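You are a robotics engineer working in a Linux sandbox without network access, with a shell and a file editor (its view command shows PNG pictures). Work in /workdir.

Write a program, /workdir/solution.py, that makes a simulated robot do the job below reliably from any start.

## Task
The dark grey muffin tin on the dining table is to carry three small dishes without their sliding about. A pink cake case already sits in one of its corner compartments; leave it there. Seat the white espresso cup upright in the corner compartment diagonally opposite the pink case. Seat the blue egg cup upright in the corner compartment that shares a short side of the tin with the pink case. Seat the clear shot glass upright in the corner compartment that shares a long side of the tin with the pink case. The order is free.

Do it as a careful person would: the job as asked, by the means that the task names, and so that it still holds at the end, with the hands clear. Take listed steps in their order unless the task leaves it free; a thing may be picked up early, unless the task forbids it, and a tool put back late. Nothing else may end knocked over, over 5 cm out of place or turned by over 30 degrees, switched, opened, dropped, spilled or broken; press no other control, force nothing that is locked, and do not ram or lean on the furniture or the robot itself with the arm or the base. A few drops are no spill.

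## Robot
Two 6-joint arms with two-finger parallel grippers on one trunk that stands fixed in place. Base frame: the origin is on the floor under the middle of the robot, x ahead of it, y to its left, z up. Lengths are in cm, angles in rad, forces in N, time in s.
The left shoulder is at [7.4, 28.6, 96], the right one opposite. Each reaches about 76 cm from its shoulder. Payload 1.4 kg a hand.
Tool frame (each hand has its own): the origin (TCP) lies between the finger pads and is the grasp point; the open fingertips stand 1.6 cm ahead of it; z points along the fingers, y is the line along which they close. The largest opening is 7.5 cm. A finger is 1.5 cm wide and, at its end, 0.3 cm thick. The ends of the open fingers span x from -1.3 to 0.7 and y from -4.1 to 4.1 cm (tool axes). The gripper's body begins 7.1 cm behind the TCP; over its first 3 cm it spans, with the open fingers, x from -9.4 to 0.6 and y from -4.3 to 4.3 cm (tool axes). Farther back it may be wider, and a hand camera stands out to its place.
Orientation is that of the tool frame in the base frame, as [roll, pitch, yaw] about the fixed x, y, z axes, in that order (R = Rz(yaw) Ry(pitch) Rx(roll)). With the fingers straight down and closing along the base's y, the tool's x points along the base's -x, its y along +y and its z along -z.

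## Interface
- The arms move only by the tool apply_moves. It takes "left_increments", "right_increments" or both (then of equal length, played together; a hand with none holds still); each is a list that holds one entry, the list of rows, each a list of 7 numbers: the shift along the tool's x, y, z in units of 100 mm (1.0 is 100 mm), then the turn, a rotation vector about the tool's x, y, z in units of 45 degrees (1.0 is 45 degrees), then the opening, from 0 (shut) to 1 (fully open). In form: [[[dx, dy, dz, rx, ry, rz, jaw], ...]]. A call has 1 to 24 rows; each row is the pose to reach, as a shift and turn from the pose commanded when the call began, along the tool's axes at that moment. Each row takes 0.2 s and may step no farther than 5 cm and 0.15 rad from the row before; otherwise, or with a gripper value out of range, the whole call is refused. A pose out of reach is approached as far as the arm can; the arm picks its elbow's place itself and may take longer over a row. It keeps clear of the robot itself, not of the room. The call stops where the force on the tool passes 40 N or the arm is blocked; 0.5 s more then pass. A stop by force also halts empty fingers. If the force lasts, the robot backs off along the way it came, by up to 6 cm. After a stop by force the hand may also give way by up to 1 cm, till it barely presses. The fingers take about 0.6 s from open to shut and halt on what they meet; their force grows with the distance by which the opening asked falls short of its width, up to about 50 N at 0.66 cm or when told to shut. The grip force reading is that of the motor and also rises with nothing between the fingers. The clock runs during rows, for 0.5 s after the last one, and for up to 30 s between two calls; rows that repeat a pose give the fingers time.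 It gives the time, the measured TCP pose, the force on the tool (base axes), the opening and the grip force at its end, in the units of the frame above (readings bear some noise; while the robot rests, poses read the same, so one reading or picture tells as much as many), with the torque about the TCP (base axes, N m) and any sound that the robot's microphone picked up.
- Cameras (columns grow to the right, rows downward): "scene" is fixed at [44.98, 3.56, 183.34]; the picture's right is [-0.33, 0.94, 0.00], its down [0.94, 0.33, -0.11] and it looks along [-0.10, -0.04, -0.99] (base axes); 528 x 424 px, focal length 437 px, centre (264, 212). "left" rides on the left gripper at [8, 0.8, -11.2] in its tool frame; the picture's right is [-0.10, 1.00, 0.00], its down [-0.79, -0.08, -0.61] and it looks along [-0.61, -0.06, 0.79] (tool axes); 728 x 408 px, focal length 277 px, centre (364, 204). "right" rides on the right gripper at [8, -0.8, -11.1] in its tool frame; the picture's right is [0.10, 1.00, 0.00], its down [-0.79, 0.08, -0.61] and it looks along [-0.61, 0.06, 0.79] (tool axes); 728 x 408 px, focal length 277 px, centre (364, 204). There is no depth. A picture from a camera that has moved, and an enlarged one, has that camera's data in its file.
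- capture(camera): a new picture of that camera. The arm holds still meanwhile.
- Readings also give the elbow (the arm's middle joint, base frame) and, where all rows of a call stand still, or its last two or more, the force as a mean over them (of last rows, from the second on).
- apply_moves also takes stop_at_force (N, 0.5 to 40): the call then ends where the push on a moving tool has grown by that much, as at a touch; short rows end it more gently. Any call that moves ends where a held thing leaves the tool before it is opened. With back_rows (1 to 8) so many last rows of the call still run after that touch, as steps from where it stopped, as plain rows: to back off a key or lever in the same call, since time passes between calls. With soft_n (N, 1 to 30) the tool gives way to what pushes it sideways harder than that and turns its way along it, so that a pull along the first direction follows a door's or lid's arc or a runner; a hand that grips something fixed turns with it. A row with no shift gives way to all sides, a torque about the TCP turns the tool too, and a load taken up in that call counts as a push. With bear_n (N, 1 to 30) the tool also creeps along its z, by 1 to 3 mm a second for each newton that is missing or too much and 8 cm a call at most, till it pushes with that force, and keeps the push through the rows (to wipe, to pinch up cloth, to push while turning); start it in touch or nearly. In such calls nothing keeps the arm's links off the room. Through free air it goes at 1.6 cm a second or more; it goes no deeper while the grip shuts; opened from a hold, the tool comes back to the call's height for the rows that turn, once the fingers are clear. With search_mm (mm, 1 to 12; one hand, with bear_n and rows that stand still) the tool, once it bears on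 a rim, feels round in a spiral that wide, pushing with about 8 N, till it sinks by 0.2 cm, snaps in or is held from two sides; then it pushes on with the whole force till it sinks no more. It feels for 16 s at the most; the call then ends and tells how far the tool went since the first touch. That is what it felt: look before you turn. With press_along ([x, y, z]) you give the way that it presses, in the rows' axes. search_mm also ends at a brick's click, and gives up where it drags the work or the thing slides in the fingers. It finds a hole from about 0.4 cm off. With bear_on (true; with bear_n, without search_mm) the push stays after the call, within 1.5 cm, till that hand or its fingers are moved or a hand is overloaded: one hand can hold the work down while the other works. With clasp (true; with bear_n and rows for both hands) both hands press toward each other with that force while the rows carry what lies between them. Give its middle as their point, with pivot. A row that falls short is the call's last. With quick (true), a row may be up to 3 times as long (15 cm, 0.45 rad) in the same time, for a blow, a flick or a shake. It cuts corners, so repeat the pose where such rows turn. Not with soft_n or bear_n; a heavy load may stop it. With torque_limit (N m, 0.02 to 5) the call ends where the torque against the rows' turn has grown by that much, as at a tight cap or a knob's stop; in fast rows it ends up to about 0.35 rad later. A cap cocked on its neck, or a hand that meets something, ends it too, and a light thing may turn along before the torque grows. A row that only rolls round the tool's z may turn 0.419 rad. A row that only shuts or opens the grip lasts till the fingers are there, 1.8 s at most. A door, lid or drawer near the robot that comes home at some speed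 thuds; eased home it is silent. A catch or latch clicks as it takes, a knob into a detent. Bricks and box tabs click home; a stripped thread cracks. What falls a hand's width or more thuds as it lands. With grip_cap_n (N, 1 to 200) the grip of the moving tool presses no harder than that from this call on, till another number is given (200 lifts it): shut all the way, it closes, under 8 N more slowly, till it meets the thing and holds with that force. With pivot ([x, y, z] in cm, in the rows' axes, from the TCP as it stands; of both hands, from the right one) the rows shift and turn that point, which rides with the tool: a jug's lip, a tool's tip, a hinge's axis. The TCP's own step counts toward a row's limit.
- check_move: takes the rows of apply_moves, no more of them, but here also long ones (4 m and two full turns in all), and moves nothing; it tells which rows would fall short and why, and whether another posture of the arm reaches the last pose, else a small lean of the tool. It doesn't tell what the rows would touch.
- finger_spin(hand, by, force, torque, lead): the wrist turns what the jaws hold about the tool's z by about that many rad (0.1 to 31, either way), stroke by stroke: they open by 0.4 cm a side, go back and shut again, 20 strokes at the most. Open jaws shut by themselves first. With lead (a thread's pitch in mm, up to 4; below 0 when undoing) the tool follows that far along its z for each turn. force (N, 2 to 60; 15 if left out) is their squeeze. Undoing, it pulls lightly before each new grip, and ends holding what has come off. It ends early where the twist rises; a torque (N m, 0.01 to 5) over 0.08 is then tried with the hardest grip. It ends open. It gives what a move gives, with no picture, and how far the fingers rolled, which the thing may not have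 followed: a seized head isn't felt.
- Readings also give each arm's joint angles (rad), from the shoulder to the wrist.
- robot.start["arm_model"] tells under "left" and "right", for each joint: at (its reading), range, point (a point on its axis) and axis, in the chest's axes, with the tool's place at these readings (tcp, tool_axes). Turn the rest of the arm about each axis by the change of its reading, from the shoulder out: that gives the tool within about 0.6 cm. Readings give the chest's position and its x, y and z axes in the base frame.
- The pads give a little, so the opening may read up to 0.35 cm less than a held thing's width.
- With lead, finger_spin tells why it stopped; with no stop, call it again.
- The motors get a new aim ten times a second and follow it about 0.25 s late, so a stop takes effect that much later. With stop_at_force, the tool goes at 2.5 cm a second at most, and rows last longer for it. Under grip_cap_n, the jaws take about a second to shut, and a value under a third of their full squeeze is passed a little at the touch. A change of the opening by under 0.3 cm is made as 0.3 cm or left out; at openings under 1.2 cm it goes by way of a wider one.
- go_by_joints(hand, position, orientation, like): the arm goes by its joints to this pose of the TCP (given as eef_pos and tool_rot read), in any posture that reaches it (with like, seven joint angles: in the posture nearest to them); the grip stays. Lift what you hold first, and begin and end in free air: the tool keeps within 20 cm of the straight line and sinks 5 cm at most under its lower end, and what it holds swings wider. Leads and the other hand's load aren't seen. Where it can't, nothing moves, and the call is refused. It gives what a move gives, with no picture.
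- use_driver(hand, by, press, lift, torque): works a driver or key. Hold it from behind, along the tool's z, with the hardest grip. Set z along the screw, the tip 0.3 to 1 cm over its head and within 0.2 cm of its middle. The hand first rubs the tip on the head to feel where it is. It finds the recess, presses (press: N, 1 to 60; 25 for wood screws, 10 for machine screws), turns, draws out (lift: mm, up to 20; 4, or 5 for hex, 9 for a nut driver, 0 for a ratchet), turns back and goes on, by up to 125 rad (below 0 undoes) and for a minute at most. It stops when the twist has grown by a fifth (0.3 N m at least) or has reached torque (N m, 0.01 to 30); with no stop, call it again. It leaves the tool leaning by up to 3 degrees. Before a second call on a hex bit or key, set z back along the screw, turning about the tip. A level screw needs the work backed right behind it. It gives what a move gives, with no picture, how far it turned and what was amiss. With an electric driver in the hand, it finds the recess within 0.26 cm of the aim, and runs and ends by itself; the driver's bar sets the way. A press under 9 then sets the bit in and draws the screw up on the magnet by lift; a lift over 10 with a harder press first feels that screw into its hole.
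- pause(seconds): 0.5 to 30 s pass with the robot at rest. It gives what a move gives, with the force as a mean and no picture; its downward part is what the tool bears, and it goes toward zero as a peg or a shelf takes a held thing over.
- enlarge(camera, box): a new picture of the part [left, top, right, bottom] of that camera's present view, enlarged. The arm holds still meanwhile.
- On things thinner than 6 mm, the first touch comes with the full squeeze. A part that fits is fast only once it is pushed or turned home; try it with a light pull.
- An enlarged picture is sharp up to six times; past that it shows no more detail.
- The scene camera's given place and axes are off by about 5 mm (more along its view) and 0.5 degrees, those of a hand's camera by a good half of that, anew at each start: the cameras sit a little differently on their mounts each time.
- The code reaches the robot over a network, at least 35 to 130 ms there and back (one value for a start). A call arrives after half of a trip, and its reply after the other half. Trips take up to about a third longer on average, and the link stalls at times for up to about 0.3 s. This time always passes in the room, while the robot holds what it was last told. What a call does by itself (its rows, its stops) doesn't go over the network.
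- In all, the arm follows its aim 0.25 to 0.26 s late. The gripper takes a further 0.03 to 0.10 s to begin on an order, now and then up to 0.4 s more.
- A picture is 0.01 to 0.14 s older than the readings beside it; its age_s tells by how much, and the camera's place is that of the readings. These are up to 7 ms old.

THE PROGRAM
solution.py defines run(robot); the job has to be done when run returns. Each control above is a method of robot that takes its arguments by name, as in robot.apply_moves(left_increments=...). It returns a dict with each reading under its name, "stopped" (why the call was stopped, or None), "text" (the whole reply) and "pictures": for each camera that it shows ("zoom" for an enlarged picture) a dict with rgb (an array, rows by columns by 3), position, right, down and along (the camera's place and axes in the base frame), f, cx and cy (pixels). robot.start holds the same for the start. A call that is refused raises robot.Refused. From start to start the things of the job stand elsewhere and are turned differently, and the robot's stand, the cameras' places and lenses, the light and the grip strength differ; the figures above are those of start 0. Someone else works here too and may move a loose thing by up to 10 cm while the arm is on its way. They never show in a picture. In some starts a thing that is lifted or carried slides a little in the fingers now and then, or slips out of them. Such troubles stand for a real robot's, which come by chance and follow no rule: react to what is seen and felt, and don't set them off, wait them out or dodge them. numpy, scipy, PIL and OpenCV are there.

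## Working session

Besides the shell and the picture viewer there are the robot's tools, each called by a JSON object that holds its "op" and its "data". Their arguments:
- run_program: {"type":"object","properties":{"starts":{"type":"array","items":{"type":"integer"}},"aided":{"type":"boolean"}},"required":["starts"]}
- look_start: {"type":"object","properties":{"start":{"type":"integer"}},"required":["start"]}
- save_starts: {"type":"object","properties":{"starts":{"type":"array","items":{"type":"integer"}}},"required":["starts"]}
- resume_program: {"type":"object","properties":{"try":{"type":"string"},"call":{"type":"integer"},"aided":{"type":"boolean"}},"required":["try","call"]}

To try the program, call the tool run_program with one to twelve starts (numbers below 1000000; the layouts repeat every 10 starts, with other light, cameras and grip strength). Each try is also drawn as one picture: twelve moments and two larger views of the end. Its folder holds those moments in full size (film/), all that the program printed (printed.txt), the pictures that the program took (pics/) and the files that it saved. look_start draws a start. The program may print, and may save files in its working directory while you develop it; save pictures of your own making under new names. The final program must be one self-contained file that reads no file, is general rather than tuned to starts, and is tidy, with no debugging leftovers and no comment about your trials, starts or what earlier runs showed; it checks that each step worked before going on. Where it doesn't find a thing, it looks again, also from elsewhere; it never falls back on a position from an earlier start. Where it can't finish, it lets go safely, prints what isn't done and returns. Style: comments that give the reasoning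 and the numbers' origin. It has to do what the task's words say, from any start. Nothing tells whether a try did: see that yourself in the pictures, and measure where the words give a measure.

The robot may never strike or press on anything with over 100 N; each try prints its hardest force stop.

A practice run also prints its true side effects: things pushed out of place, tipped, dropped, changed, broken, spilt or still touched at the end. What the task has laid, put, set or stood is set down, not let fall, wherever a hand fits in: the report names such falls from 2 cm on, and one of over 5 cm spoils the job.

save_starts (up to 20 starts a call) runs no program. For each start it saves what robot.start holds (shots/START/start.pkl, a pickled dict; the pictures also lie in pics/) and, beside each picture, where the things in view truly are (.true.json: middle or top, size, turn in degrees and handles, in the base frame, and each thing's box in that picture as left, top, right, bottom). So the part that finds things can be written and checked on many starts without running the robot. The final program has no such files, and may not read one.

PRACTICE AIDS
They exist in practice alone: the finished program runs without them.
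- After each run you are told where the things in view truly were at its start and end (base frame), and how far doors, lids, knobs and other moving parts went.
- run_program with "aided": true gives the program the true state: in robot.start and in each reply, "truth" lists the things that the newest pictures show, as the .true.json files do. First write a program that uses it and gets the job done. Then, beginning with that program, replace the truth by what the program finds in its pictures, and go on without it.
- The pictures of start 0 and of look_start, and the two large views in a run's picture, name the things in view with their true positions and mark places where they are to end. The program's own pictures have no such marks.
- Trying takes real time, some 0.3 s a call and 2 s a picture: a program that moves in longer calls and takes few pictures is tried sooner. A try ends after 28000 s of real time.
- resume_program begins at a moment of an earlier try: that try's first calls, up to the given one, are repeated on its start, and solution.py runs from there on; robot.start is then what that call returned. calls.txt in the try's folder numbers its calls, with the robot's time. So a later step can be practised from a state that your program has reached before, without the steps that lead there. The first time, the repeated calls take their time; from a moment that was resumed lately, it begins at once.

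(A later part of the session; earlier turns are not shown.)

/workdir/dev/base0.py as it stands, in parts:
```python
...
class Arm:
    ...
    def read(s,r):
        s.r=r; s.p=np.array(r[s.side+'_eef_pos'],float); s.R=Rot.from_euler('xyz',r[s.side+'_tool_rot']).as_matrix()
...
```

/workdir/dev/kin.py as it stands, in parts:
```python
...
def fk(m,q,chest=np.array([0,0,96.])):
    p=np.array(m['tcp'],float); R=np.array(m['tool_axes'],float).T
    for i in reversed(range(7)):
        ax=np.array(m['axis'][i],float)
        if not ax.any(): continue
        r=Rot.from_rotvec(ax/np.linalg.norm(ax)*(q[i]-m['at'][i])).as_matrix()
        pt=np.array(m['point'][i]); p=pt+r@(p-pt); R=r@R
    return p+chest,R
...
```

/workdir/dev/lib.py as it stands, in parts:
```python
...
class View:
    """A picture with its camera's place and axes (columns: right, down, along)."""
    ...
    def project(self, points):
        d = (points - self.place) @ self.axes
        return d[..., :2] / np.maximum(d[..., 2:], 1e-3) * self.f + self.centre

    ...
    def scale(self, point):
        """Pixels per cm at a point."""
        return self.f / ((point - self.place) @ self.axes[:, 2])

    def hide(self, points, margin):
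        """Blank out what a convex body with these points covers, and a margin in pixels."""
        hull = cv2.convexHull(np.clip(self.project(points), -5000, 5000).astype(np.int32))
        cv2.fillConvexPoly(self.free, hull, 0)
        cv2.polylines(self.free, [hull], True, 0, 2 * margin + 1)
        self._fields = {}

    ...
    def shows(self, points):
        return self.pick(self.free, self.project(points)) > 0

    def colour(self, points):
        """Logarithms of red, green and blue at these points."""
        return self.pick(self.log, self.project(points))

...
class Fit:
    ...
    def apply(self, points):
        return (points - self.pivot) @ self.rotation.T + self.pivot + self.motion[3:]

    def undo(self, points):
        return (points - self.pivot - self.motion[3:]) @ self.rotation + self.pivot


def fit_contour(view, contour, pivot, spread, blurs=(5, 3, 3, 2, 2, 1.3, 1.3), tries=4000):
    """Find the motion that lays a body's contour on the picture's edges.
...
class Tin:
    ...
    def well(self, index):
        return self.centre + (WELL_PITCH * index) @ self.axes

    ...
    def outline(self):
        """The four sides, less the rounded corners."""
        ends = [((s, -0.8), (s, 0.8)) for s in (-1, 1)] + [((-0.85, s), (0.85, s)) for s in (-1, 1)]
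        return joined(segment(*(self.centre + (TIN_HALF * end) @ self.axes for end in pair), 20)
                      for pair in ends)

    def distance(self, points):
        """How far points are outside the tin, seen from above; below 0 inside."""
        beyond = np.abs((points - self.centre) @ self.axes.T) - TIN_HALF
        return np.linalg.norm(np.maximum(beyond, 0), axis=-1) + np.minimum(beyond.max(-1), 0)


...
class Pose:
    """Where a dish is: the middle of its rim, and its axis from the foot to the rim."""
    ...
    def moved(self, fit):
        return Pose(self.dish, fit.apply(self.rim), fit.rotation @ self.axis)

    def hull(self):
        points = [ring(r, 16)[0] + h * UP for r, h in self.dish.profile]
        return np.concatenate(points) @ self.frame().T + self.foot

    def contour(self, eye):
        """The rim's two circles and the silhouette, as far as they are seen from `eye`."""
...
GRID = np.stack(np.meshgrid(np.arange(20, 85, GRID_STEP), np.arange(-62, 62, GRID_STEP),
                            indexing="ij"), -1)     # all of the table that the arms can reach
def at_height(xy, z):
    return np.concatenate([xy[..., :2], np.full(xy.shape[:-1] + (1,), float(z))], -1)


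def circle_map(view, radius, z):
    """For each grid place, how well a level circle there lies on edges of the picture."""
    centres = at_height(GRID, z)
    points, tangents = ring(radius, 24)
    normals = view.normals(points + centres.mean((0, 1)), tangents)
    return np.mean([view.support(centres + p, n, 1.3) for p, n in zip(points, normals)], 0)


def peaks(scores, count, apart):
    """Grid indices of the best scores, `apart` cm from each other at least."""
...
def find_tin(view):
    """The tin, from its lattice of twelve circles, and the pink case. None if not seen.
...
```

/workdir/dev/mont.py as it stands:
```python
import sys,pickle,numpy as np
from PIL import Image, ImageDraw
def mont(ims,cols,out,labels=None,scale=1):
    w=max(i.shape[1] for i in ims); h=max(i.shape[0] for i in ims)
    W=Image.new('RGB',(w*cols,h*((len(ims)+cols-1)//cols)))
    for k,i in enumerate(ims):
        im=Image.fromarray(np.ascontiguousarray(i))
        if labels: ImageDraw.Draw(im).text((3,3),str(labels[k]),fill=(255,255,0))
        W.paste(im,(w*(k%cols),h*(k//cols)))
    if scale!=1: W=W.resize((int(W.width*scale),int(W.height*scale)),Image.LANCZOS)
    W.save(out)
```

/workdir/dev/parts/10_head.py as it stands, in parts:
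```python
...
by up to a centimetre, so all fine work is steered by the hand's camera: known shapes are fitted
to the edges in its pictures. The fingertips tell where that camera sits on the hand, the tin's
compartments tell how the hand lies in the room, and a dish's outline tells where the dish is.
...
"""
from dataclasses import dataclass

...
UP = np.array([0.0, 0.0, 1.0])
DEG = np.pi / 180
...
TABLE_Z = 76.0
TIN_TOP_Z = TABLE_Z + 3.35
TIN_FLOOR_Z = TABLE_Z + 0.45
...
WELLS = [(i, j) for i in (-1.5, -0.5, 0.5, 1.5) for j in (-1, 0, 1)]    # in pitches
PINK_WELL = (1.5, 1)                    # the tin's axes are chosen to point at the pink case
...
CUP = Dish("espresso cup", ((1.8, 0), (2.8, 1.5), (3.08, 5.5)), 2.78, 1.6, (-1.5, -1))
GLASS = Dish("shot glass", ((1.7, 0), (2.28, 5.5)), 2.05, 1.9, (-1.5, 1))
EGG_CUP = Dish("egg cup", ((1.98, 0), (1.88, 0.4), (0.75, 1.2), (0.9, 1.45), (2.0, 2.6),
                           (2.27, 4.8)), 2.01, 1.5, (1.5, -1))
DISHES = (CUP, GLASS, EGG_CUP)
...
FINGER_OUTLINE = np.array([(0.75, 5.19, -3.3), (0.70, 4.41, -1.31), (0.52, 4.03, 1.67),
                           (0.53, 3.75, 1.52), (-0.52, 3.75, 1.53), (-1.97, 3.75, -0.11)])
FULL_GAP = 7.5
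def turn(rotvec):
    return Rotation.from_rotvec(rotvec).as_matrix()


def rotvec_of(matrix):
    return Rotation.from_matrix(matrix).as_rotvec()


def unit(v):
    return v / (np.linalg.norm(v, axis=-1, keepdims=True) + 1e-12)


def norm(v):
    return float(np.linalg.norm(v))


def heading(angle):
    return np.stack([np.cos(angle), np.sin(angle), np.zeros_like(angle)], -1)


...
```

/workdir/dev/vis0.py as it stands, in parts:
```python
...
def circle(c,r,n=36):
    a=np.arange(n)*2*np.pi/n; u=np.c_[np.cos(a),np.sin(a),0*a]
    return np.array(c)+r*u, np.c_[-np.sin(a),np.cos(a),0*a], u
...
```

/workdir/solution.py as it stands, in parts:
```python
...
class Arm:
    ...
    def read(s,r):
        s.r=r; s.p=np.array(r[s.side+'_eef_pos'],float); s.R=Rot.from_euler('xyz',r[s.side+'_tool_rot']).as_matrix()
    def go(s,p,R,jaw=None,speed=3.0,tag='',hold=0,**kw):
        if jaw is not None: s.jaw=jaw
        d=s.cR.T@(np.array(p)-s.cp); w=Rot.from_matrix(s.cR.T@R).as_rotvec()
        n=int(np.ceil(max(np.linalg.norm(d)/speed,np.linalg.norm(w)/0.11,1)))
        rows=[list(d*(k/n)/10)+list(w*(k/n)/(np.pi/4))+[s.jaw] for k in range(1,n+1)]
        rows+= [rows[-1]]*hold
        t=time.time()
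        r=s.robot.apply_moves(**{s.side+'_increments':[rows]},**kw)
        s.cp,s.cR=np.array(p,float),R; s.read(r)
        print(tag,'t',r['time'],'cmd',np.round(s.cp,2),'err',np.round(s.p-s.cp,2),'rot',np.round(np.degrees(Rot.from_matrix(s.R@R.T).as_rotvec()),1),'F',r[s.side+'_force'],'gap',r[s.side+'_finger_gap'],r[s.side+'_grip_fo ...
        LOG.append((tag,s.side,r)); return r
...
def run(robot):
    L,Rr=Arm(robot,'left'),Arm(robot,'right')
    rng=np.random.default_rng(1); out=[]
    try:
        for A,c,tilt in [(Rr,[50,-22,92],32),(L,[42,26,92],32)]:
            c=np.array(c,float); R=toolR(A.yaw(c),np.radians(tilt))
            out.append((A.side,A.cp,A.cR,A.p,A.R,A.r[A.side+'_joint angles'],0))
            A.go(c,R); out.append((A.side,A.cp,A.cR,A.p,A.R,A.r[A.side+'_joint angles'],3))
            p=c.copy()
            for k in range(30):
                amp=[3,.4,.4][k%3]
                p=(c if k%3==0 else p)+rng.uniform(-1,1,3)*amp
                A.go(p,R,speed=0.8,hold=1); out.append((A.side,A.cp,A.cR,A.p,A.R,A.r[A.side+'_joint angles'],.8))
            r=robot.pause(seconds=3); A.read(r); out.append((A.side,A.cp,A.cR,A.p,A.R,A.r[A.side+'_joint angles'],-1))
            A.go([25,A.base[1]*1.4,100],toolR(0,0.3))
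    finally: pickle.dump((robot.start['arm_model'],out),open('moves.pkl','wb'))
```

```bash
cd /workdir; cat >> dev/parts/30_scene.py <<'EOF'
def blue_share(view, pose):
    """Share of a dish's outline that is blue: blue beats red there by 40 % or more."""
    inside = 0.75 * (pose.hull() - pose.rim) + pose.rim
    seen = view.colour(inside[view.shows(inside)])
    return float(np.mean(seen[:, 2] - seen[:, 0] > 0.35)) if len(seen) else 0.0


def standing(dish, xy, floor=TABLE_Z):
    return Pose(dish, at_height(np.asarray(xy), floor + dish.height), UP)


def standing_candidates(view, tin, dish, others):
    """Places on the table where the dish's rim might be, the likeliest first."""
    z = TABLE_Z + dish.height
    scores = circle_map(view, dish.radius, z) + circle_map(view, dish.bore, z)
    scores[tin.distance(at_height(GRID, 0)) < 1] = -np.inf
    for other in others:
        scores[np.linalg.norm(GRID - other.rim[:2], axis=2) < 3] = -np.inf
    poses = [standing(dish, GRID[index]) for index in peaks(scores, 6, 2.0)]
    return [pose for pose in poses if (blue_share(view, pose) > 0.4) == (dish is EGG_CUP)]


EOF
cat > dev/parts/40_arm.py <<'EOF'
# ------------------------------------------------------------------------------------ the arms

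class Trouble(Exception):
    """A step did not work; the table has to be looked at afresh."""


JOINTS = [0, 1, 3, 4, 5, 6]     # the third of the seven readings is no joint
# How far each joint stays behind its command after a slow move, either way (measured).
FRICTION = np.array([0.0038, 0.0105, 0.0090, 0.0070, 0.0062, 0.0055])
FINGERTIP = np.array([0.0, 0.0, 1.55])      # between the ends of the pads (tool frame)
GRIP_N = 20         # some twenty times a dish's weight, and far from harming china or glass
TRAVEL, CARRY, CREEP = 3.0, 1.3, 0.7        # mean cm a row


def tool_axes(yaw, lean):
    """Fingers down, then leaned outward by `lean` toward the heading `yaw`."""
    return turn(yaw * UP) @ turn((0, -lean, 0)) @ np.diag([-1.0, 1.0, -1.0])


def enlarge(robot, camera, view, point, half):
    """An enlarged picture of `half` cm round a point, or None if that is out of view.

    It takes over the corrected camera pose of `view`, a picture from the same place."""
    middle, reach = view.project(point), half * view.scale(point)
    low, high = np.maximum(middle - reach, 0), np.minimum(middle + reach, view.size - 1)
    if reach < 0 or (high - low).min() < 20:
        return None
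    reply = robot.enlarge(camera=camera, box=[float(x) for x in (*low, *high)])
    zoom = View(reply["pictures"]["zoom"])
    zoom.place, zoom.axes = view.place, view.axes
    return zoom


class Arm:
    """One arm. `tcp` and `axes` are the hand's pose as best known: the readings, corrected by
    what its camera has seen. Goals are given in the same terms."""

    def __init__(self, robot, side):
        self.robot, self.side = robot, side
        start, model = robot.start, robot.start["arm_model"][side]
        chest, chest_axes = np.array(start["chest position"]), np.array(start["chest axes"])
        self.joint_points = np.array(model["point"])[JOINTS] @ chest_axes + chest
        self.joint_axes = unit(np.array(model["axis"])[JOINTS] @ chest_axes)
        self.model_joints = np.array(model["at"])[JOINTS]
        self.model_pose = (np.array(model["tcp"]) @ chest_axes + chest,
                           (np.array(model["tool_axes"]) @ chest_axes).T)
        self.limits = np.array(model["range"])[JOINTS].T
        self.base = self.joint_points[0]

        self.offset, self.twist = np.zeros(3), np.eye(3)    # what the readings are off by
        self.aligned = False                                # whether those have been measured
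        self.sag = np.zeros(6)          # each joint's lag that is not friction
        self.jaw = 1.0
        self.take_readings(start)
        self.command = self.reading

        view = View(start["pictures"][side])
        self.camera_place = (view.place - self.tcp) @ self.axes     # as given (tool frame)
        self.camera_axes = self.axes.T @ view.axes
        self.camera_shift, self.camera_score = np.zeros(3), 0.0     # as found from the fingers

    # -- state

    def take_readings(self, reply):
        rotation = Rotation.from_euler("xyz", reply[self.side + "_tool_rot"]).as_matrix()
        self.reading = np.array(reply[self.side + "_eef_pos"], float), rotation
        self.gap = reply[self.side + "_finger_gap"]

    @property
    def tcp(self):
        return self.reading[0] + self.offset

    @property
    def axes(self):
        return self.reading[1] @ self.twist

    def bearing(self, point):
        return float(np.arctan2(point[1] - self.base[1], point[0] - self.base[0]))

    # -- kinematics, in the terms of the readings

    def forward(self, joints):
        """The tool's place and axes at these joint angles, and the Jacobian."""
        rotation, shift, lines = np.eye(3), np.zeros(3), []
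        for point, axis, angle in zip(self.joint_points, self.joint_axes,
                                      joints - self.model_joints):
            point, axis = rotation @ point + shift, rotation @ axis
            lines.append((point, axis))
            step = turn(axis * angle)
            rotation, shift = step @ rotation, step @ (shift - point) + point
        tcp = rotation @ self.model_pose[0] + shift
        jacobian = np.array([np.append(np.cross(axis, tcp - point), axis) for point, axis in lines])
        return tcp, rotation @ self.model_pose[1], jacobian.T

    def inverse(self, tcp, axes):
        """Joint angles (elbow up) for a pose, or None if there are none within the limits."""
        joints = np.array([0.0, 0.4, 1.7, 0.6, np.pi / 2, 0.0])
        joints[0] = self.bearing(tcp) * self.joint_axes[0, 2]
        for _ in range(30):
            at, at_axes, jacobian = self.forward(joints)
            error = np.append(tcp - at, rotvec_of(axes @ at_axes.T))
            if np.abs(error).max() < 1e-4:
                return joints
            step = np.linalg.lstsq(jacobian, error, rcond=None)[0]
            joints = np.clip(joints + step / max(1, np.abs(step).max() / 0.4), *self.limits)
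        return None

    def reaches(self, tcp, axes):
        """Whether a pose leaves room for corrections. The elbow is straight at 0.24."""
        joints = self.inverse(tcp - self.offset, axes @ self.twist.T)
        return (joints is not None and joints[2] > 0.7
                and (joints > self.limits[0] + 0.1).all() and (joints < self.limits[1] - 0.1).all())

    # -- moving

    def send(self, tcp, axes, pace, **options):
        """Command a straight, eased move. Returns whether it ran to its end."""
        shift = (tcp - self.command[0]) @ self.command[1]
        swing = rotvec_of(self.command[1].T @ axes)
        # The easing's top speed is 1.57 times the mean: within a row's 5 cm and 0.15 rad.
        count = int(np.ceil(max(norm(shift), 33 * norm(swing)) / pace)) + 2
        if min(norm(shift) / 3, norm(swing) / 0.09) < 0 or max(norm(shift) / 3, norm(swing) / 0.09) > 23:
            half = self.command[0] + self.command[1] @ shift / 2, self.command[1] @ turn(swing / 2)
            return self.send(*half, pace, **options) and self.send(tcp, axes, pace, **options)
        shares = (1 - np.cos(np.linspace(0, np.pi, min(count, 24) + 1)[1:])) / 2
        rows = [[*map(float, s * shift / 10), *map(float, s * swing / (np.pi / 4)), self.jaw]
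                for s in shares]
        reply = self.robot.apply_moves(**{self.side + "_increments": [rows]}, **options)
        self.take_readings(reply)
        whole = not reply["stopped"] and "out of reach" not in reply["text"]
        self.command = (tcp, axes) if whole else self.reading
        if not whole:
            print("STOP", reply["stopped"], [l for l in reply["text"].split("\n") if "reach" in l or "sound" in l]) #DBG
        return whole

    def move(self, tcp, axes, pace=TRAVEL, within=None):
        """Go to a pose; with `within` (cm), correct until the readings are that near to it.

        Friction holds each joint back by a fixed angle, 6 mm at the tool in all, so the command
        leads the goal by that angle in the direction that the joint has to turn.
        """
        place, rotation = tcp - self.offset, axes @ self.twist.T
        goal = self.inverse(place, rotation)
        if goal is None:
            raise Trouble("a pose is out of reach")
        for _ in range(3):
            before, commanded = self.inverse(*self.reading), self.inverse(*self.command)
            if before is None or commanded is None:
                before = commanded = goal
            way = np.sign(goal - before) * (np.abs(goal - before) > 0.0015)
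            lead = np.where(way != 0, self.sag + way * FRICTION, commanded - before)
            if not self.send(*self.forward(np.clip(goal + lead, *self.limits))[:2], pace):
                raise Trouble("the arm was stopped")
            miss = norm(self.reading[0] - place)
            print(f"   move {self.side} {np.round(tcp, 1)} miss {np.round(self.reading[0] - place, 2)} gap {self.gap}") #DBG
            if within is None:
                return
            if miss > 1.5:
                raise Trouble("the arm is held up")
            after = self.inverse(*self.reading)
            if after is not None:
                self.sag = np.clip(self.sag + (way != 0) * 0.8 * (goal - after), -0.03, 0.03)
            if miss < within:
                return
            pace = CREEP

    def set_gap(self, gap):
        self.jaw = float(np.clip(gap / FULL_GAP, 0, 1))
        rows = [[0.0] * 6 + [self.jaw]] * 3
        self.take_readings(self.robot.apply_moves(**{self.side + "_increments": [rows]},
                                                  grip_cap_n=GRIP_N))

    # -- seeing

    def finger_points(self, side):
        """Corners of one finger, tip to root, at the present opening (tool frame)."""
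        root = [(0.9, 7.2, -5.6), (0.9, 7.2, -7.1), (0.9, 3.75, -7.1), (-6.5, 3.75, -5.2)]
        points = np.vstack([FINGER_OUTLINE, root]) - (0, (FULL_GAP - self.gap) / 2, 0)
        return points * (1, side, 1)

    def find_fingers(self, view):
        """Learn where the camera sits on the hand from the open fingers' outline. The picture
        with the clearest outline counts, as the dark fingers are faint in front of the tin."""
        view.place, view.axes = self.camera_place, self.camera_axes
        fit = fit_contour(view, finger_contour, FINGERTIP, (1e-4,) * 3 + (0.3,) * 3,
                          blurs=(3, 2, 1.3, 1.3), tries=2000)
        print(f"   fingers {fit.score:.2f} {np.round(-fit.motion[3:], 2)}") #DBG
        if fit.score > max(self.camera_score, 0.5):
            self.camera_shift, self.camera_score = -fit.motion[3:], fit.score

    def pose_camera(self, view):
        """Give a view its camera's corrected pose."""
        view.place = self.tcp + self.axes @ (self.camera_place + self.camera_shift)
        view.axes = self.axes @ self.camera_axes

    def hide_fingers(self, view):
        for side in (1, -1):
            view.hide(self.finger_points(side) @ self.axes.T + self.tcp, int(view.f / 90))

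    def look(self):
        view = View(self.robot.capture(camera=self.side)["pictures"][self.side])
        # The picture brings the newest readings along, in the form of its camera's pose.
        rotation = view.axes @ self.camera_axes.T
        self.reading = view.place - rotation @ self.camera_place, rotation
        if self.gap > FULL_GAP - 0.1 and self.camera_score < 0.9:
            self.find_fingers(view)
        self.pose_camera(view)
        self.hide_fingers(view)
        return view

    def look_closely(self, view, pose):
        """An enlarged picture of a dish that is expected at `pose`."""
        zoom = enlarge(self.robot, self.side, view, (pose.rim + pose.foot) / 2, 5.0)
        if zoom is not None:
            self.hide_fingers(zoom)
        return zoom

    def align(self, view, tin, dishes):
        """Correct the hand's pose, and the view's, by the compartments that the view shows."""
        clear = copy.copy(view)
        clear.free = view.free.copy()
        for pose in dishes:
            clear.hide(pose.hull(), 4)
        rims = tin.rims([index for index in WELLS if index != PINK_WELL])
        if clear.shows(rims[0]).sum() < 50:
            return False
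        # At first the hand is off by up to 6 degrees and the overhead camera by up to 2 cm.
        # After that the angles change little with posture, and the place by up to 1 cm.
        if self.aligned:
            spread, blurs = np.repeat([0.6 * DEG, 0.5], 3), (5, 3, 3, 2, 2, 1.3)
        else:
            spread, blurs = np.repeat([3.0 * DEG, 1.2], 3), (8, 8, 5, 5, 3, 3, 2, 2, 1.3)
        fit = fit_contour(clear, lambda _eye: rims, self.tcp, spread, blurs)
        print(f"   align {self.side} {fit.score:.2f} n{fit.count} rot {np.round(fit.motion[:3] / DEG, 1)} shift {np.round(fit.motion[3:], 2)}") #DBG
        show("tin", clear, fit.apply(rims[0])) #DBG
        if fit.score < 0.5 or fit.count < 50:
            return False
        tcp, axes = fit.undo(self.tcp), fit.rotation.T @ self.axes
        self.offset, self.twist = tcp - self.reading[0], self.reading[1].T @ axes
        self.aligned = True
        self.pose_camera(view)
        return True


EOF
sed -i 's/^from dataclasses import dataclass/import copy\nfrom dataclasses import dataclass/' dev/parts/10_head.py
cat > dev/parts/50_job.py <<'EOF'
# ------------------------------------------------------------------------------------- the job

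SAFE_Z = 89.0       # a TCP this high keeps fingers and camera over everything on the table
CLEARANCE = 1.4     # under a carried dish


def fit_dish(view, pose, tilt, shift, **search):
    """The dish's pose near an expected one, and the fit's score."""
    if view is None:
        return pose, 0.0
    spread = np.append((tilt, tilt, 1e-4), np.broadcast_to(shift, 3))
    fit = fit_contour(view, pose.contour, pose.rim, spread, **search)
    found = pose.moved(fit)
    print(f"   fit {pose.dish.name} {fit.score:.2f} n{fit.count} at {np.round(found.rim, 2)} moved {np.round(fit.motion[3:], 2)} axis {np.round(found.axis[:2] / DEG, 1)}") #DBG
    show(pose.dish.name + " %.2f" % fit.score, view, found.contour(view.place)[0]) #DBG
    return found, fit.score if fit.count > 50 else 0.0


class Job:
    def __init__(self, robot):
        self.robot = robot
        self.arms = [Arm(robot, "left"), Arm(robot, "right")]
        self.tin = None
        self.poses = {}

    def others(self, dish):
        return [pose for pose in self.poses.values() if pose.dish is not dish]

    def seat_of(self, dish):
        return standing(dish, self.tin.well(dish.well), TIN_FLOOR_Z)

    def park(self, arm):
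        yaw = np.sign(arm.base[1]) * 50 * DEG
        tcp = at_height(arm.base + 27 * heading(yaw), 98)
        if norm(arm.tcp - tcp) > 3:
            if arm.tcp[2] < SAFE_Z:
                arm.move(at_height(arm.tcp - 6 * arm.axes[:, 2], SAFE_Z + 1), arm.axes)
            arm.move(tcp, tool_axes(yaw / 2, 15 * DEG))

    def survey(self):
        for arm in self.arms:
            self.park(arm)
        view = View(self.robot.capture(camera="scene")["pictures"]["scene"])
        self.tin = find_tin(view)
        print("tin", self.tin) #DBG
        self.poses = {}
        for dish in (EGG_CUP, CUP, GLASS):
            seat = self.seat_of(dish)
            for guess in [seat] + standing_candidates(view, self.tin, dish, self.others(dish))[:2]:
                zoom = enlarge(self.robot, "scene", view, guess.rim, 7)
                pose, score = fit_dish(zoom, guess, 1 * DEG, (0.5, 0.5, 0.2))
                if score > 0.45:
                    self.poses[dish] = pose
                    break

    def align(self, arm):
        yaw = arm.bearing(self.tin.centre)
        tcp = at_height(self.tin.centre - 7 * heading(yaw), 93)
        lean = next(lean for lean in np.arange(10, 50, 5) * DEG if arm.reaches(tcp, tool_axes(yaw, lean)))
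        arm.move(tcp, tool_axes(yaw, lean))
        if not arm.align(arm.look(), self.tin, self.poses.values()):
            raise Trouble("tin not seen")

    def grip_point(self, pose, axes):
        return pose.rim - pose.dish.bite * pose.axis - axes @ FINGERTIP

    def sight(self, arm, pose, tilt, shift):
        view = arm.look()
        arm.align(view, self.tin, self.others(pose.dish) + [pose])
        pose, score = fit_dish(view, pose, tilt, shift)
        pose, score = fit_dish(arm.look_closely(view, pose), pose, tilt, 0.3, blurs=(6, 4, 3, 2, 2, 1.3))
        return pose, score

    def transfer(self, dish):
        pose, seat = self.poses[dish], self.seat_of(dish)
        arm = min(self.arms, key=lambda a: max(norm(p.rim - a.base) for p in (pose, seat)))
        for other in self.arms:
            if other is not arm:
                self.park(other)
        if not arm.aligned:
            self.align(arm)
        for lean in np.arange(15, 51, 2.5) * DEG:
            axes = [tool_axes(arm.bearing(p.rim), lean) for p in (pose, seat)]
            if all(arm.reaches(self.grip_point(p, a) + up * UP, a) for p, a in zip((pose, seat), axes) for up in (0, 5.5)):
                break
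        print(dish.name, arm.side, "lean", lean / DEG) #DBG
        a = axes[0]
        arm.move(self.grip_point(pose, a) - 9 * a[:, 2], a)
        for back, shift in ((3.5, 0.9), (0, 0.4)):
            pose, score = self.sight(arm, pose, 0.5 * DEG, shift)
            if score < 0.4:
                raise Trouble("dish not seen")
            arm.move(self.grip_point(pose, a) - back * a[:, 2], a, CREEP, within=0.4 if back else 0.2)
        pose, score = self.sight(arm, pose, 0.5 * DEG, 0.3)
        print("   grip error", np.round((arm.tcp - self.grip_point(pose, a)) @ a, 2)) #DBG
        arm.set_gap(0)
        print("   gap", arm.gap) #DBG
        held = Pose(dish, (pose.rim - arm.tcp) @ arm.axes * (1, 0, 1), pose.axis @ arm.axes)

        def look_at_held(tilt, shift):
            expected = Pose(dish, arm.axes @ held.rim + arm.tcp, arm.axes @ held.axis)
            view = arm.look()
            arm.align(view, self.tin, self.others(dish) + [expected])
            expected = Pose(dish, arm.axes @ held.rim + arm.tcp, arm.axes @ held.axis)
            seen, score = fit_dish(arm.look_closely(view, expected), expected, tilt, shift, blurs=(8, 6, 4, 3, 2, 2, 1.3))
            if score > 0.35:
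                held.rim, held.axis = (seen.rim - arm.tcp) @ arm.axes, seen.axis @ arm.axes
            print("   held", np.round(held.rim, 2), np.round(held.axis, 3), "foot-seat", np.round(seen.foot - seat.foot, 2)) #DBG

        def bring(foot, a, pace, within=None):
            arm.move(foot - a @ held.foot, a, pace, within)
            if arm.gap < 2 * dish.radius - 1.2:
                raise Trouble("dish lost")

        bring(at_height(pose.foot, TIN_TOP_Z + CLEARANCE), a, CARRY)
        look_at_held(3 * DEG, 0.3)
        a = axes[1]
        bring(at_height(seat.foot, TIN_TOP_Z + CLEARANCE), a, CARRY)
        look_at_held(2 * DEG, 0.25)
        bring(seat.foot + 1.2 * UP, a, CREEP, 0.25)
        look_at_held(2 * DEG, 0.25)
        bring(seat.foot - 0.15 * UP, a, CREEP)
        look_at_held(2 * DEG, 0.25)
        arm.set_gap(2 * dish.radius + 1.3)
        arm.move(arm.tcp - 6 * arm.axes[:, 2], a, CARRY)
        arm.set_gap(FULL_GAP)
        self.poses[dish], score = self.sight(arm, seat, 3 * DEG, 0.4)
        arm.move(at_height(arm.tcp - 4 * arm.axes[:, 2], SAFE_Z + 1), a)


def run(robot):
    robot = Spy(robot) #DBG
    job = Job(robot)
    job.survey()
    for dish in DISHES:
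        for attempt in range(2):
            try:
                job.transfer(dish)
                break
            except Trouble as trouble:
                print("TROUBLE", trouble)
                for arm in job.arms:
                    if arm.jaw < 1:
                        arm.look()
                        arm.set_gap(FULL_GAP)
                job.survey()
                if dish not in job.poses:
                    break
    job.survey()
EOF
cat > dev/parts/90_debug.py <<'EOF'


_shown = [0]
def show(tag, view, points):
    import os
    os.makedirs("dbg", exist_ok=True)
    im = view.rgb.copy()
    im[view.free == 0] //= 2
    for p in view.project(points):
        if abs(p).max() < 3000:
            cv2.circle(im, (int(p[0] * 8), int(p[1] * 8)), 8, (0, 255, 0), -1, cv2.LINE_AA, 3)
    cv2.putText(im, f"{_shown[0]} c{Spy.calls} {tag}", (4, view.size[1] - 8), 0, 0.7, (255, 255, 0), 2)
    cv2.imwrite(f"dbg/{_shown[0]:03d}.jpg", im[..., ::-1], [cv2.IMWRITE_JPEG_QUALITY, 85])
    print(f"      [dbg {_shown[0]} call {Spy.calls}]")
    _shown[0] += 1


class Spy:
    calls = 0
    def __init__(self, robot):
        self.r, self.start, self.Refused, self.last = robot, robot.start, robot.Refused, {}
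        self.note(robot.start)
    def note(self, reply):
        for t in reply.get("truth") or []:
            if "centre" in t and t["name"] in ("espresso cup", "shot glass", "egg cup", "muffin tin", "cake case"):
                now = (*t["centre"], t["tilt"])
                if self.last.get(t["name"]) != now:
                    self.last[t["name"]] = now
                    print(f"      TRUTH {t['name']} {t['centre']} tilt {t['tilt']}")
        for line in reply["text"].split("\n"):
            if "sound" in line or "heard" in line:
                print("      TEXT", line)
    def __getattr__(self, name):
        def call(**kw):
            Spy.calls += 1
            reply = getattr(self.r, name)(**kw)
            self.note(reply)
            return reply
        return call
EOF
cat > dev/build.sh <<'EOF'
#!/bin/bash
# dev build: with debug lines. "final": strip them.
cd /workdir
if [ "$1" = final ]; then cat dev/parts/[1-8]*.py | grep -v '#DBG' > solution.py
else cat dev/parts/*.py > solution.py; fi
cat dev/parts/*.py > dev/lib.py
python3 -m py_compile solution.py && wc -l solution.py
EOF
chmod +x dev/build.sh; dev/build.sh
cat > dev/dbg.py <<'EOF'
import sys,glob,cv2; sys.path.insert(0,'/workdir/dev')
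from mont import mont
run=glob.glob(f'/workdir/runs/{int(sys.argv[1]):03d}_*')[0]; ids=[]
for a in sys.argv[2].split(','): ids+=list(range(int(a.split('-')[0]),int(a.split('-')[-1])+1))
ims=[cv2.imread(f'{run}/dbg/{i:03d}.jpg') for i in ids]; ims=[i[...,::-1] for i in ims if i is not None]
cols=int(sys.argv[3]) if len(sys.argv)>3 else 4
mont(ims,cols,'/workdir/v/a.png',scale=min(1,1500/cols/max(i.shape[1] for i in ims)))
EOF
```

```text
877 solution.py
```

{"op": "run_program", "data": {"starts": [0], "aided": true}}

```text
start 0: the program ran to its end; ended at 96 s after 83 calls; force stops 0; side effects: none; picture: runs/007_start0/film.png
truly, at the start (base frame, cm): espresso cup middle [48.4, -28.3, 78.8], turned -71.0 degrees; muffin tin top [57.3, -17.0, 76.5], turned -90.0 degrees; egg cup middle [51.1, 31.4, 78.4], turned -68.0 degrees; muffin tin top [57.3, 7.0, 76.5], turned -90.0 degrees; shot glass middle [36.9, -27.0, 78.8], turned 161.0 degrees; muffin tin top [40.7, -17.0, 76.4], turned -90.0 degrees; cake case middle [40.7, 7.0, 78.1], turned -90.0 degrees; muffin tin middle [49.0, -5.0, 77.7], turned -90.0 degrees
truly, at the end (base frame, cm): espresso cup middle [48.4, -28.3, 78.8], turned -71.0 degrees; muffin tin top [57.3, -17.0, 76.5], turned -90.0 degrees; egg cup middle [57.3, 6.8, 78.9], turned -86.0 degrees; muffin tin top [57.3, 7.0, 76.5], turned -90.0 degrees; shot glass middle [36.9, -27.0, 78.8], turned 161.0 degrees; muffin tin top [40.7, -17.0, 76.4], turned -90.0 degrees
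29  0.17 -0.2 ] gap 4.44
   align left 0.89 n137 rot [-0.1 -0.1 -0.2] shift [0.03 0.3  0.09]
      [dbg 45 call 63]
   fit egg cup 0.85 n136 at [56.77  7.07 85.42] moved [-0.18  0.09  0.16] axis [-2.8 -5.4]
      [dbg 46 call 64]
   held [-0.47 -0.   -0.08] [-0.436 -0.105 -0.894] foot-seat [-0.19  0.4   4.19]
      TRUTH egg cup [56.8, 7.0, 79.7] tilt 7
      TRUTH cake case [40.6, 7.0, 78.1] tilt 0
   move left [56.5  6.9 82.1] miss [-0.37  0.18 -0.45] gap 4.44
      TRUTH egg cup [57.1, 6.9, 80.0] tilt 7
      TRUTH cake case [40.6, 7.0, 78.2] tilt 0
   move left [56.5  6.9 82.1] miss [-0.1   0.07 -0.11] gap 4.44
   align left 0.90 n117 rot [ 0.  -0.1  0.1] shift [-0.05  0.03  0.01]
      [dbg 47 call 67]
   fit egg cup 0.79 n136 at [56.84  6.74 82.33] moved [ 0.01 -0.   -0.  ] axis [-3.4 -5.2]
      [dbg 48 call 68]
   held [-0.48 -0.   -0.08] [-0.434 -0.106 -0.895] foot-seat [-0.08  0.06  1.11]
      TRUTH egg cup [57.3, 6.6, 79.2] tilt 7
   move left [56.5  6.9 80.8] miss [ 0.14 -0.12  0.36] gap 4.44
   align left 0.90 n107 rot [-0.   0.1 -0. ] shift [ 0.02  0.02 -0.06]
      [dbg 49 call 70]
   fit egg cup 0.71 n136 at [57.    6.55 81.55] moved [-0.  0. -0.] axis [-4.2 -4.7]
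      [dbg 50 call 71]
   held [-0.47 -0.   -0.08] [-0.434 -0.106 -0.895] foot-seat [ 0.15 -0.17  0.33]
      TRUTH egg cup [57.3, 6.8, 78.9] tilt 0
   move left [54.1  7.8 86.5] miss [ 0.13 -0.06 -0.19] gap 5.83
   align left 0.91 n155 rot [ 0.1 -0.   0. ] shift [-0.12  0.05  0.04]
      [dbg 51 call 75]
   fit egg cup 0.70 n170 at [57.24  6.92 81.34] moved [ 0.03 -0.2   0.09] axis [-0.1  0.3]
      [dbg 52 call 75]
   fit egg cup 0.78 n168 at [57.26  6.91 81.32] moved [ 0.02 -0.01 -0.02] axis [-0.2  0.3]
      [dbg 53 call 76]
   move left [52.7  8.5 90. ] miss [ 0.22 -0.05 -0.02] gap 7.49
   move left [23.4 50.7 98. ] miss [-0.18 -0.13  0.25] gap 7.49
tin Tin(centre=array([48.93467754, -4.89739432, 79.35      ]), axes=array([[-0.00438391,  0.99999039,  0.        ],
       [-0.99999039, -0.00438391,  0.        ]]))
   fit egg cup 0.92 n107 at [57.21  6.95 81.79] moved [ 0.03 -0.19  0.54] axis [-1.8 -0.5]
      [dbg 54 call 80]
   fit espresso cup 0.53 n136 at [ 56.83 -16.68  81.83] moved [-0.45  0.18 -0.12] axis [-0.2  1.4]
      [dbg 55 call 81]
   fit shot glass 0.44 n143 at [ 40.86 -15.85  81.96] moved [0.18 1.09 0.01] axis [-0.9 -0.1]
      [dbg 56 call 82]
   fit shot glass 0.71 n147 at [ 36.97 -26.94  81.37] moved [-0.13 -0.34 -0.13] axis [0.4 1.2]
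      [dbg 57 call 83]
```

```bash
cd /workdir; sed -i 's/    print(f"      \[dbg {_shown\[0\]} call {Spy.calls}\]")/    print(f"      [dbg {_shown[0]} call {Spy.calls}]")/' dev/parts/90_debug.py; cat > dev/pr.sh <<'EOF'
#!/bin/bash
# compact printed.txt of a run number
perl -0pe 's/\n\s+\[dbg (\d+) call (\d+)\]/ [#$1 c$2]/g; s/ +/ /g' /workdir/runs/$(printf %03d $1)_*/printed.txt
EOF
chmod +x dev/pr.sh; dev/pr.sh 7 | head -78 | cut -c1-130
```

```text
dev/pr.sh: line 3: perl: command not found
```

```bash
cd /workdir; cat > dev/pr.sh <<'EOF'
#!/usr/bin/env python3
import sys,re,glob
s=open(glob.glob(f'/workdir/runs/{int(sys.argv[1]):03d}_*/printed.txt')[0]).read()
print(re.sub(' +',' ',re.sub(r'\n\s+\[dbg (\d+) call (\d+)\]',r' [#\1 c\2]',s)))
EOF
dev/pr.sh 7 | head -78 | cut -c1-130
```

```text
 TRUTH espresso cup [48.4, -28.3, 78.8] tilt 0
 TRUTH egg cup [51.1, 31.4, 78.4] tilt 0
 TRUTH shot glass [36.9, -27.0, 78.8] tilt 0
 TRUTH cake case [40.7, 7.0, 78.1] tilt 0
 TRUTH muffin tin [49.0, -5.0, 77.7] tilt 0
 move left [23.4 50.7 98. ] miss [-0.35 -0.34 -0.11] gap 7.49
tin Tin(centre=array([48.94980942, -4.91398142, 79.35 ]), axes=array([[-0.00392062, 0.99999231, 0. ],
 [-0.99999231, -0.00392062, 0. ]]))
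 fit egg cup 0.46 n107 at [56.65 7.02 81.42] moved [-0.55 -0.1 0.17] axis [-1.6 0. ] [#0 c3]
 fit espresso cup 0.53 n137 at [ 56.91 -16.73 82.01] moved [-0.39 0.16 0.06] axis [0.9 0.9] [#1 c4]
 fit shot glass 0.44 n143 at [ 40.9 -15.84 82.12] moved [0.2 1.1 0.17] axis [-1.2 0.3] [#2 c5]
 fit shot glass 0.72 n147 at [ 36.95 -26.96 81.36] moved [-0.15 -0.66 -0.14] axis [0.3 1.2] [#3 c6]
 move right [42.9 -8.4 93. ] miss [0.2 0.3 0.12] gap 7.49
 fingers 0.71 [-0.42 0.35 0.13]
 align right 0.85 n211 rot [-2.9 1. -1. ] shift [-0.03 -0.21 -0.16] [#4 c8]
espresso cup right lean 20.0
 move right [ 53.4 -17.7 90.3] miss [0.2 0.1 0.24] gap 7.49
 fingers 0.92 [-0.43 0.35 0.23]
 align right 0.84 n154 rot [ 0. -0.1 -0.3] shift [ 0.06 -0.02 -0.17] [#5 c10]
 fit espresso cup 0.42 n139 at [ 55.65 -17.32 81.58] moved [-1.26 -0.59 -0.43] axis [0.2 0.6] [#6 c10]
 fit espresso cup 0.38 n139 at [ 55.6 -17.32 81.59] moved [-0.05 0. 0.01] axis [0.1 0.1] [#7 c11]
TROUBLE dish not seen
 move right [ 23.3 -50.7 98. ] miss [-0.38 0.43 -0.08] gap 7.49
tin Tin(centre=array([48.94915829, -4.9142685 , 79.35 ]), axes=array([[-0.0039399 , 0.99999224, 0. ],
 [-0.99999224, -0.0039399 , 0. ]]))
 fit egg cup 0.42 n107 at [56.66 7.03 81.36] moved [-0.54 -0.08 0.11] axis [-1.5 -0.4] [#8 c14]
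 fit egg cup 0.91 n149 at [50.91 31.46 81.29] moved [ 0.01 -0.14 0.49] axis [ 0.2 -0.3] [#9 c15]
 fit espresso cup 0.62 n135 at [ 56.74 -16.62 81.97] moved [-0.55 0.26 0.02] axis [-1. 2.5] [#10 c16]
 fit shot glass 0.42 n143 at [ 41.02 -15.85 82.05] moved [0.33 1.1 0.1 ] axis [-0.6 -0.5] [#11 c17]
 fit shot glass 0.72 n147 at [ 36.97 -26.95 81.74] moved [-0.13 -0.35 0.24] axis [0.2 0. ] [#12 c18]
espresso cup right lean 20.0
 move right [ 53.3 -17.6 90.3] miss [0.32 0.03 0.18] gap 7.49
 align right 0.84 n168 rot [-0.1 -0. 0.3] shift [-0.11 0.29 0.03] [#13 c20]
 fit espresso cup 0.41 n139 at [ 55.74 -17.3 81.4 ] moved [-1. -0.68 -0.57] axis [-1.1 1.9] [#14 c20]
 fit espresso cup 0.36 n139 at [ 55.73 -17.31 81.36] moved [-0.01 -0.02 -0.05] axis [-0.8 1.2] [#15 c21]
TROUBLE dish not seen
 move right [ 23.3 -50.7 98. ] miss [-0.32 0.4 -0.11] gap 7.49
tin Tin(centre=array([48.95010042, -4.91683275, 79.35 ]), axes=array([[-0.00407744, 0.99999169, 0. ],
 [-0.99999169, -0.00407744, 0. ]]))
 fit egg cup 0.39 n111 at [56.82 6.95 81.28] moved [-0.38 -0.17 0.03] axis [-0.4 0.1] [#16 c24]
 fit egg cup 0.90 n149 at [50.91 31.47 81.29] moved [ 0.01 -0.13 0.49] axis [ 0.2 -0.3] [#17 c25]
 fit espresso cup 0.54 n136 at [ 56.74 -16.65 81.87] moved [-0.56 0.23 -0.08] axis [-1.3 1.6] [#18 c26]
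 fit shot glass 0.46 n143 at [ 41.02 -15.86 81.85] moved [ 0.32 1.09 -0.1 ] axis [ 0.7 -0.4] [#19 c27]
shot glass right lean 14.999999999999998
 move right [ 38.5 -16.9 90.1] miss [ 0.33 -0.03 0.08] gap 7.49
 align right 0.86 n182 rot [0. 0.2 0. ] shift [ 0.11 -0.2 -0.02] [#20 c29]
 fit shot glass 0.40 n147 at [ 38.41 -17.93 82.2 ] moved [-2.61 -2.07 0.34] axis [ 0.7 -0.5] [#21 c29]
 fit shot glass 0.27 n147 at [ 38.41 -17.84 82.13] moved [-0.01 0.09 -0.07] axis [ 0.8 -0.4] [#22 c30]
TROUBLE dish not seen
 move right [ 23.3 -50.7 98. ] miss [-0.31 0.46 -0.1 ] gap 7.49
tin Tin(centre=array([48.95046008, -4.91425653, 79.35 ]), axes=array([[-0.00385526, 0.99999257, 0. ],
 [-0.99999257, -0.00385526, 0. ]]))
 fit egg cup 0.40 n110 at [56.65 7.01 81.28] moved [-0.55 -0.11 0.03] axis [-0.8 0.1] [#23 c33]
 fit egg cup 0.91 n149 at [50.91 31.47 81.28] moved [ 0.01 -0.13 0.48] axis [ 0.2 -0.3] [#24 c34]
 fit espresso cup 0.50 n136 at [ 56.79 -16.76 81.81] moved [-0.51 0.12 -0.14] axis [0.4 1.6] [#25 c35]
 fit shot glass 0.48 n144 at [ 40.89 -15.84 82.14] moved [0.19 1.1 0.19] axis [-1.1 0.1] [#26 c36]
shot glass right lean 14.999999999999998
 move right [ 38.4 -16.9 90.4] miss [ 0.27 -0.06 -0.04] gap 7.49
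 align right 0.84 n180 rot [ 0. 0.1 -0. ] shift [ 0.04 -0.03 -0.05] [#27 c38]
 fit shot glass 0.33 n147 at [ 38.66 -17.79 81.13] moved [-2.23 -1.95 -1.02] axis [-1.1 -0. ] [#28 c38]
 fit shot glass 0.26 n148 at [ 38.71 -17.85 81.47] moved [ 0.06 -0.06 0.34] axis [-1.1 0. ] [#29 c39]
TROUBLE dish not seen
 move right [ 23.3 -50.7 98. ] miss [-0.2 0.34 -0.11] gap 7.49
tin Tin(centre=array([48.94839482, -4.91313973, 79.35 ]), axes=array([[-0.00387278, 0.9999925 , 0. ],
 [-0.9999925 , -0.00387278, 0. ]]))
 fit egg cup 0.41 n108 at [56.67 7.06 81.33] moved [-0.53 -0.06 0.08] axis [-1.5 0.3] [#30 c42]
 fit egg cup 0.91 n149 at [50.91 31.46 81.29] moved [ 0.01 -0.14 0.49] axis [ 0.2 -0.3] [#31 c43]
 fit espresso cup 0.54 n136 at [ 56.83 -16.65 81.96] moved [-0.47 0.23 0.01] axis [-0.3 2.2] [#32 c44]
 fit shot glass 0.41 n144 at [ 41.04 -15.86 81.94] moved [ 0.34 1.09 -0.01] axis [ 0.3 -0.3] [#33 c45]
 fit shot glass 0.72 n147 at [ 36.97 -26.95 81.38] moved [-0.13 -0.35 -0.12] axis [0.5 1.2] [#34 c46]
 move left [43.5 -0.5 93. ] miss [0.16 0.1 0.07] gap 7.49
 fingers 0.71 [-0.41 -0.09 0.07]
 align left 0.85 n256 rot [0.8 3.8 2.7] shift [-0.04 0.78 -0.38] [#35 c48]
egg cup left lean 27.5
 move left [46. 31.3 89.1] miss [-0.08 -0.07 -0.01] gap 7.49
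 fingers 0.92 [-0.41 -0.09 0.09]
 align left 0.81 n84 rot [0. 0.1 0.3] shift [ 0.23 -0.82 -0.2 ] [#36 c50]
 fit egg cup 0.75 n165 at [51.05 31.35 80.62] moved [ 0.14 -0.12 -0.67] axis [ 0.4 -0. ] [#37 c50]
```

```bash
cd /workdir; dev/pr.sh 7 | sed -n 79,108p | cut -c1-130; python3 dev/dbg.py 7 1,2,3,4,35,36,41,42,45,48,50,53
```

```text
 fit egg cup 0.86 n164 at [50.96 31.35 80.72] moved [-0.1 0.01 0.1 ] axis [0.2 0.1] [#38 c51]
 move left [48.6 31.3 83.7] miss [ 0.04 -0.02 0.07] gap 7.49
 align left 0.48 n64 rot [0.6 0.3 1.6] shift [1.03 0.31 0.06] [#39 c53]
 fit egg cup 0.74 n174 at [51.07 31.28 80.66] moved [ 0.11 -0.08 -0.06] axis [ 0.5 -0. ] [#40 c53]
 fit egg cup 0.82 n175 at [51. 31.28 80.72] moved [-0.07 0. 0.06] axis [ 0.3 -0. ] [#41 c54]
 move left [50.3 31.3 80.6] miss [ 0.01 -0.14 -0.06] gap 7.49
 fit egg cup 0.70 n178 at [51.07 31.27 80.69] moved [ 0.08 -0.01 -0.03] axis [0.5 0.1] [#42 c56]
 fit egg cup 0.86 n176 at [51.02 31.27 80.73] moved [-0.05 -0. 0.03] axis [0.3 0.1] [#43 c57]
 grip error [ 0.01 -0.13 0.03]
 TRUTH egg cup [51.1, 31.2, 78.4] tilt 0
 gap 4.51
 TRUTH egg cup [50.7, 31.3, 82.7] tilt 1
 move left [50.4 31.2 85.4] miss [-0.33 0.03 -0.49] gap 4.51
 fit egg cup 0.80 n141 at [50.71 31.27 85.08] moved [-0.03 -0.01 0.01] axis [ 1.7 -0.4] [#44 c61]
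 held [-0.58 -0.01 0.15] [-0.47 -0.006 -0.882] foot-seat [-6.63 24.18 3.83]
 TRUTH egg cup [57.0, 7.2, 83.0] tilt 6
 move left [56.7 7.3 85.4] miss [-0.29 0.17 -0.2 ] gap 4.44
 align left 0.89 n137 rot [-0.1 -0.1 -0.2] shift [0.03 0.3 0.09] [#45 c63]
 fit egg cup 0.85 n136 at [56.77 7.07 85.42] moved [-0.18 0.09 0.16] axis [-2.8 -5.4] [#46 c64]
 held [-0.47 -0. -0.08] [-0.436 -0.105 -0.894] foot-seat [-0.19 0.4 4.19]
 TRUTH egg cup [56.8, 7.0, 79.7] tilt 7
 TRUTH cake case [40.6, 7.0, 78.1] tilt 0
 move left [56.5 6.9 82.1] miss [-0.37 0.18 -0.45] gap 4.44
 TRUTH egg cup [57.1, 6.9, 80.0] tilt 7
 TRUTH cake case [40.6, 7.0, 78.2] tilt 0
 move left [56.5 6.9 82.1] miss [-0.1 0.07 -0.11] gap 4.44
 align left 0.90 n117 rot [ 0. -0.1 0.1] shift [-0.05 0.03 0.01] [#47 c67]
 fit egg cup 0.79 n136 at [56.84 6.74 82.33] moved [ 0.01 -0. -0. ] axis [-3.4 -5.2] [#48 c68]
 held [-0.48 -0. -0.08] [-0.434 -0.106 -0.895] foot-seat [-0.08 0.06 1.11]
 TRUTH egg cup [57.3, 6.6, 79.2] tilt 7
```

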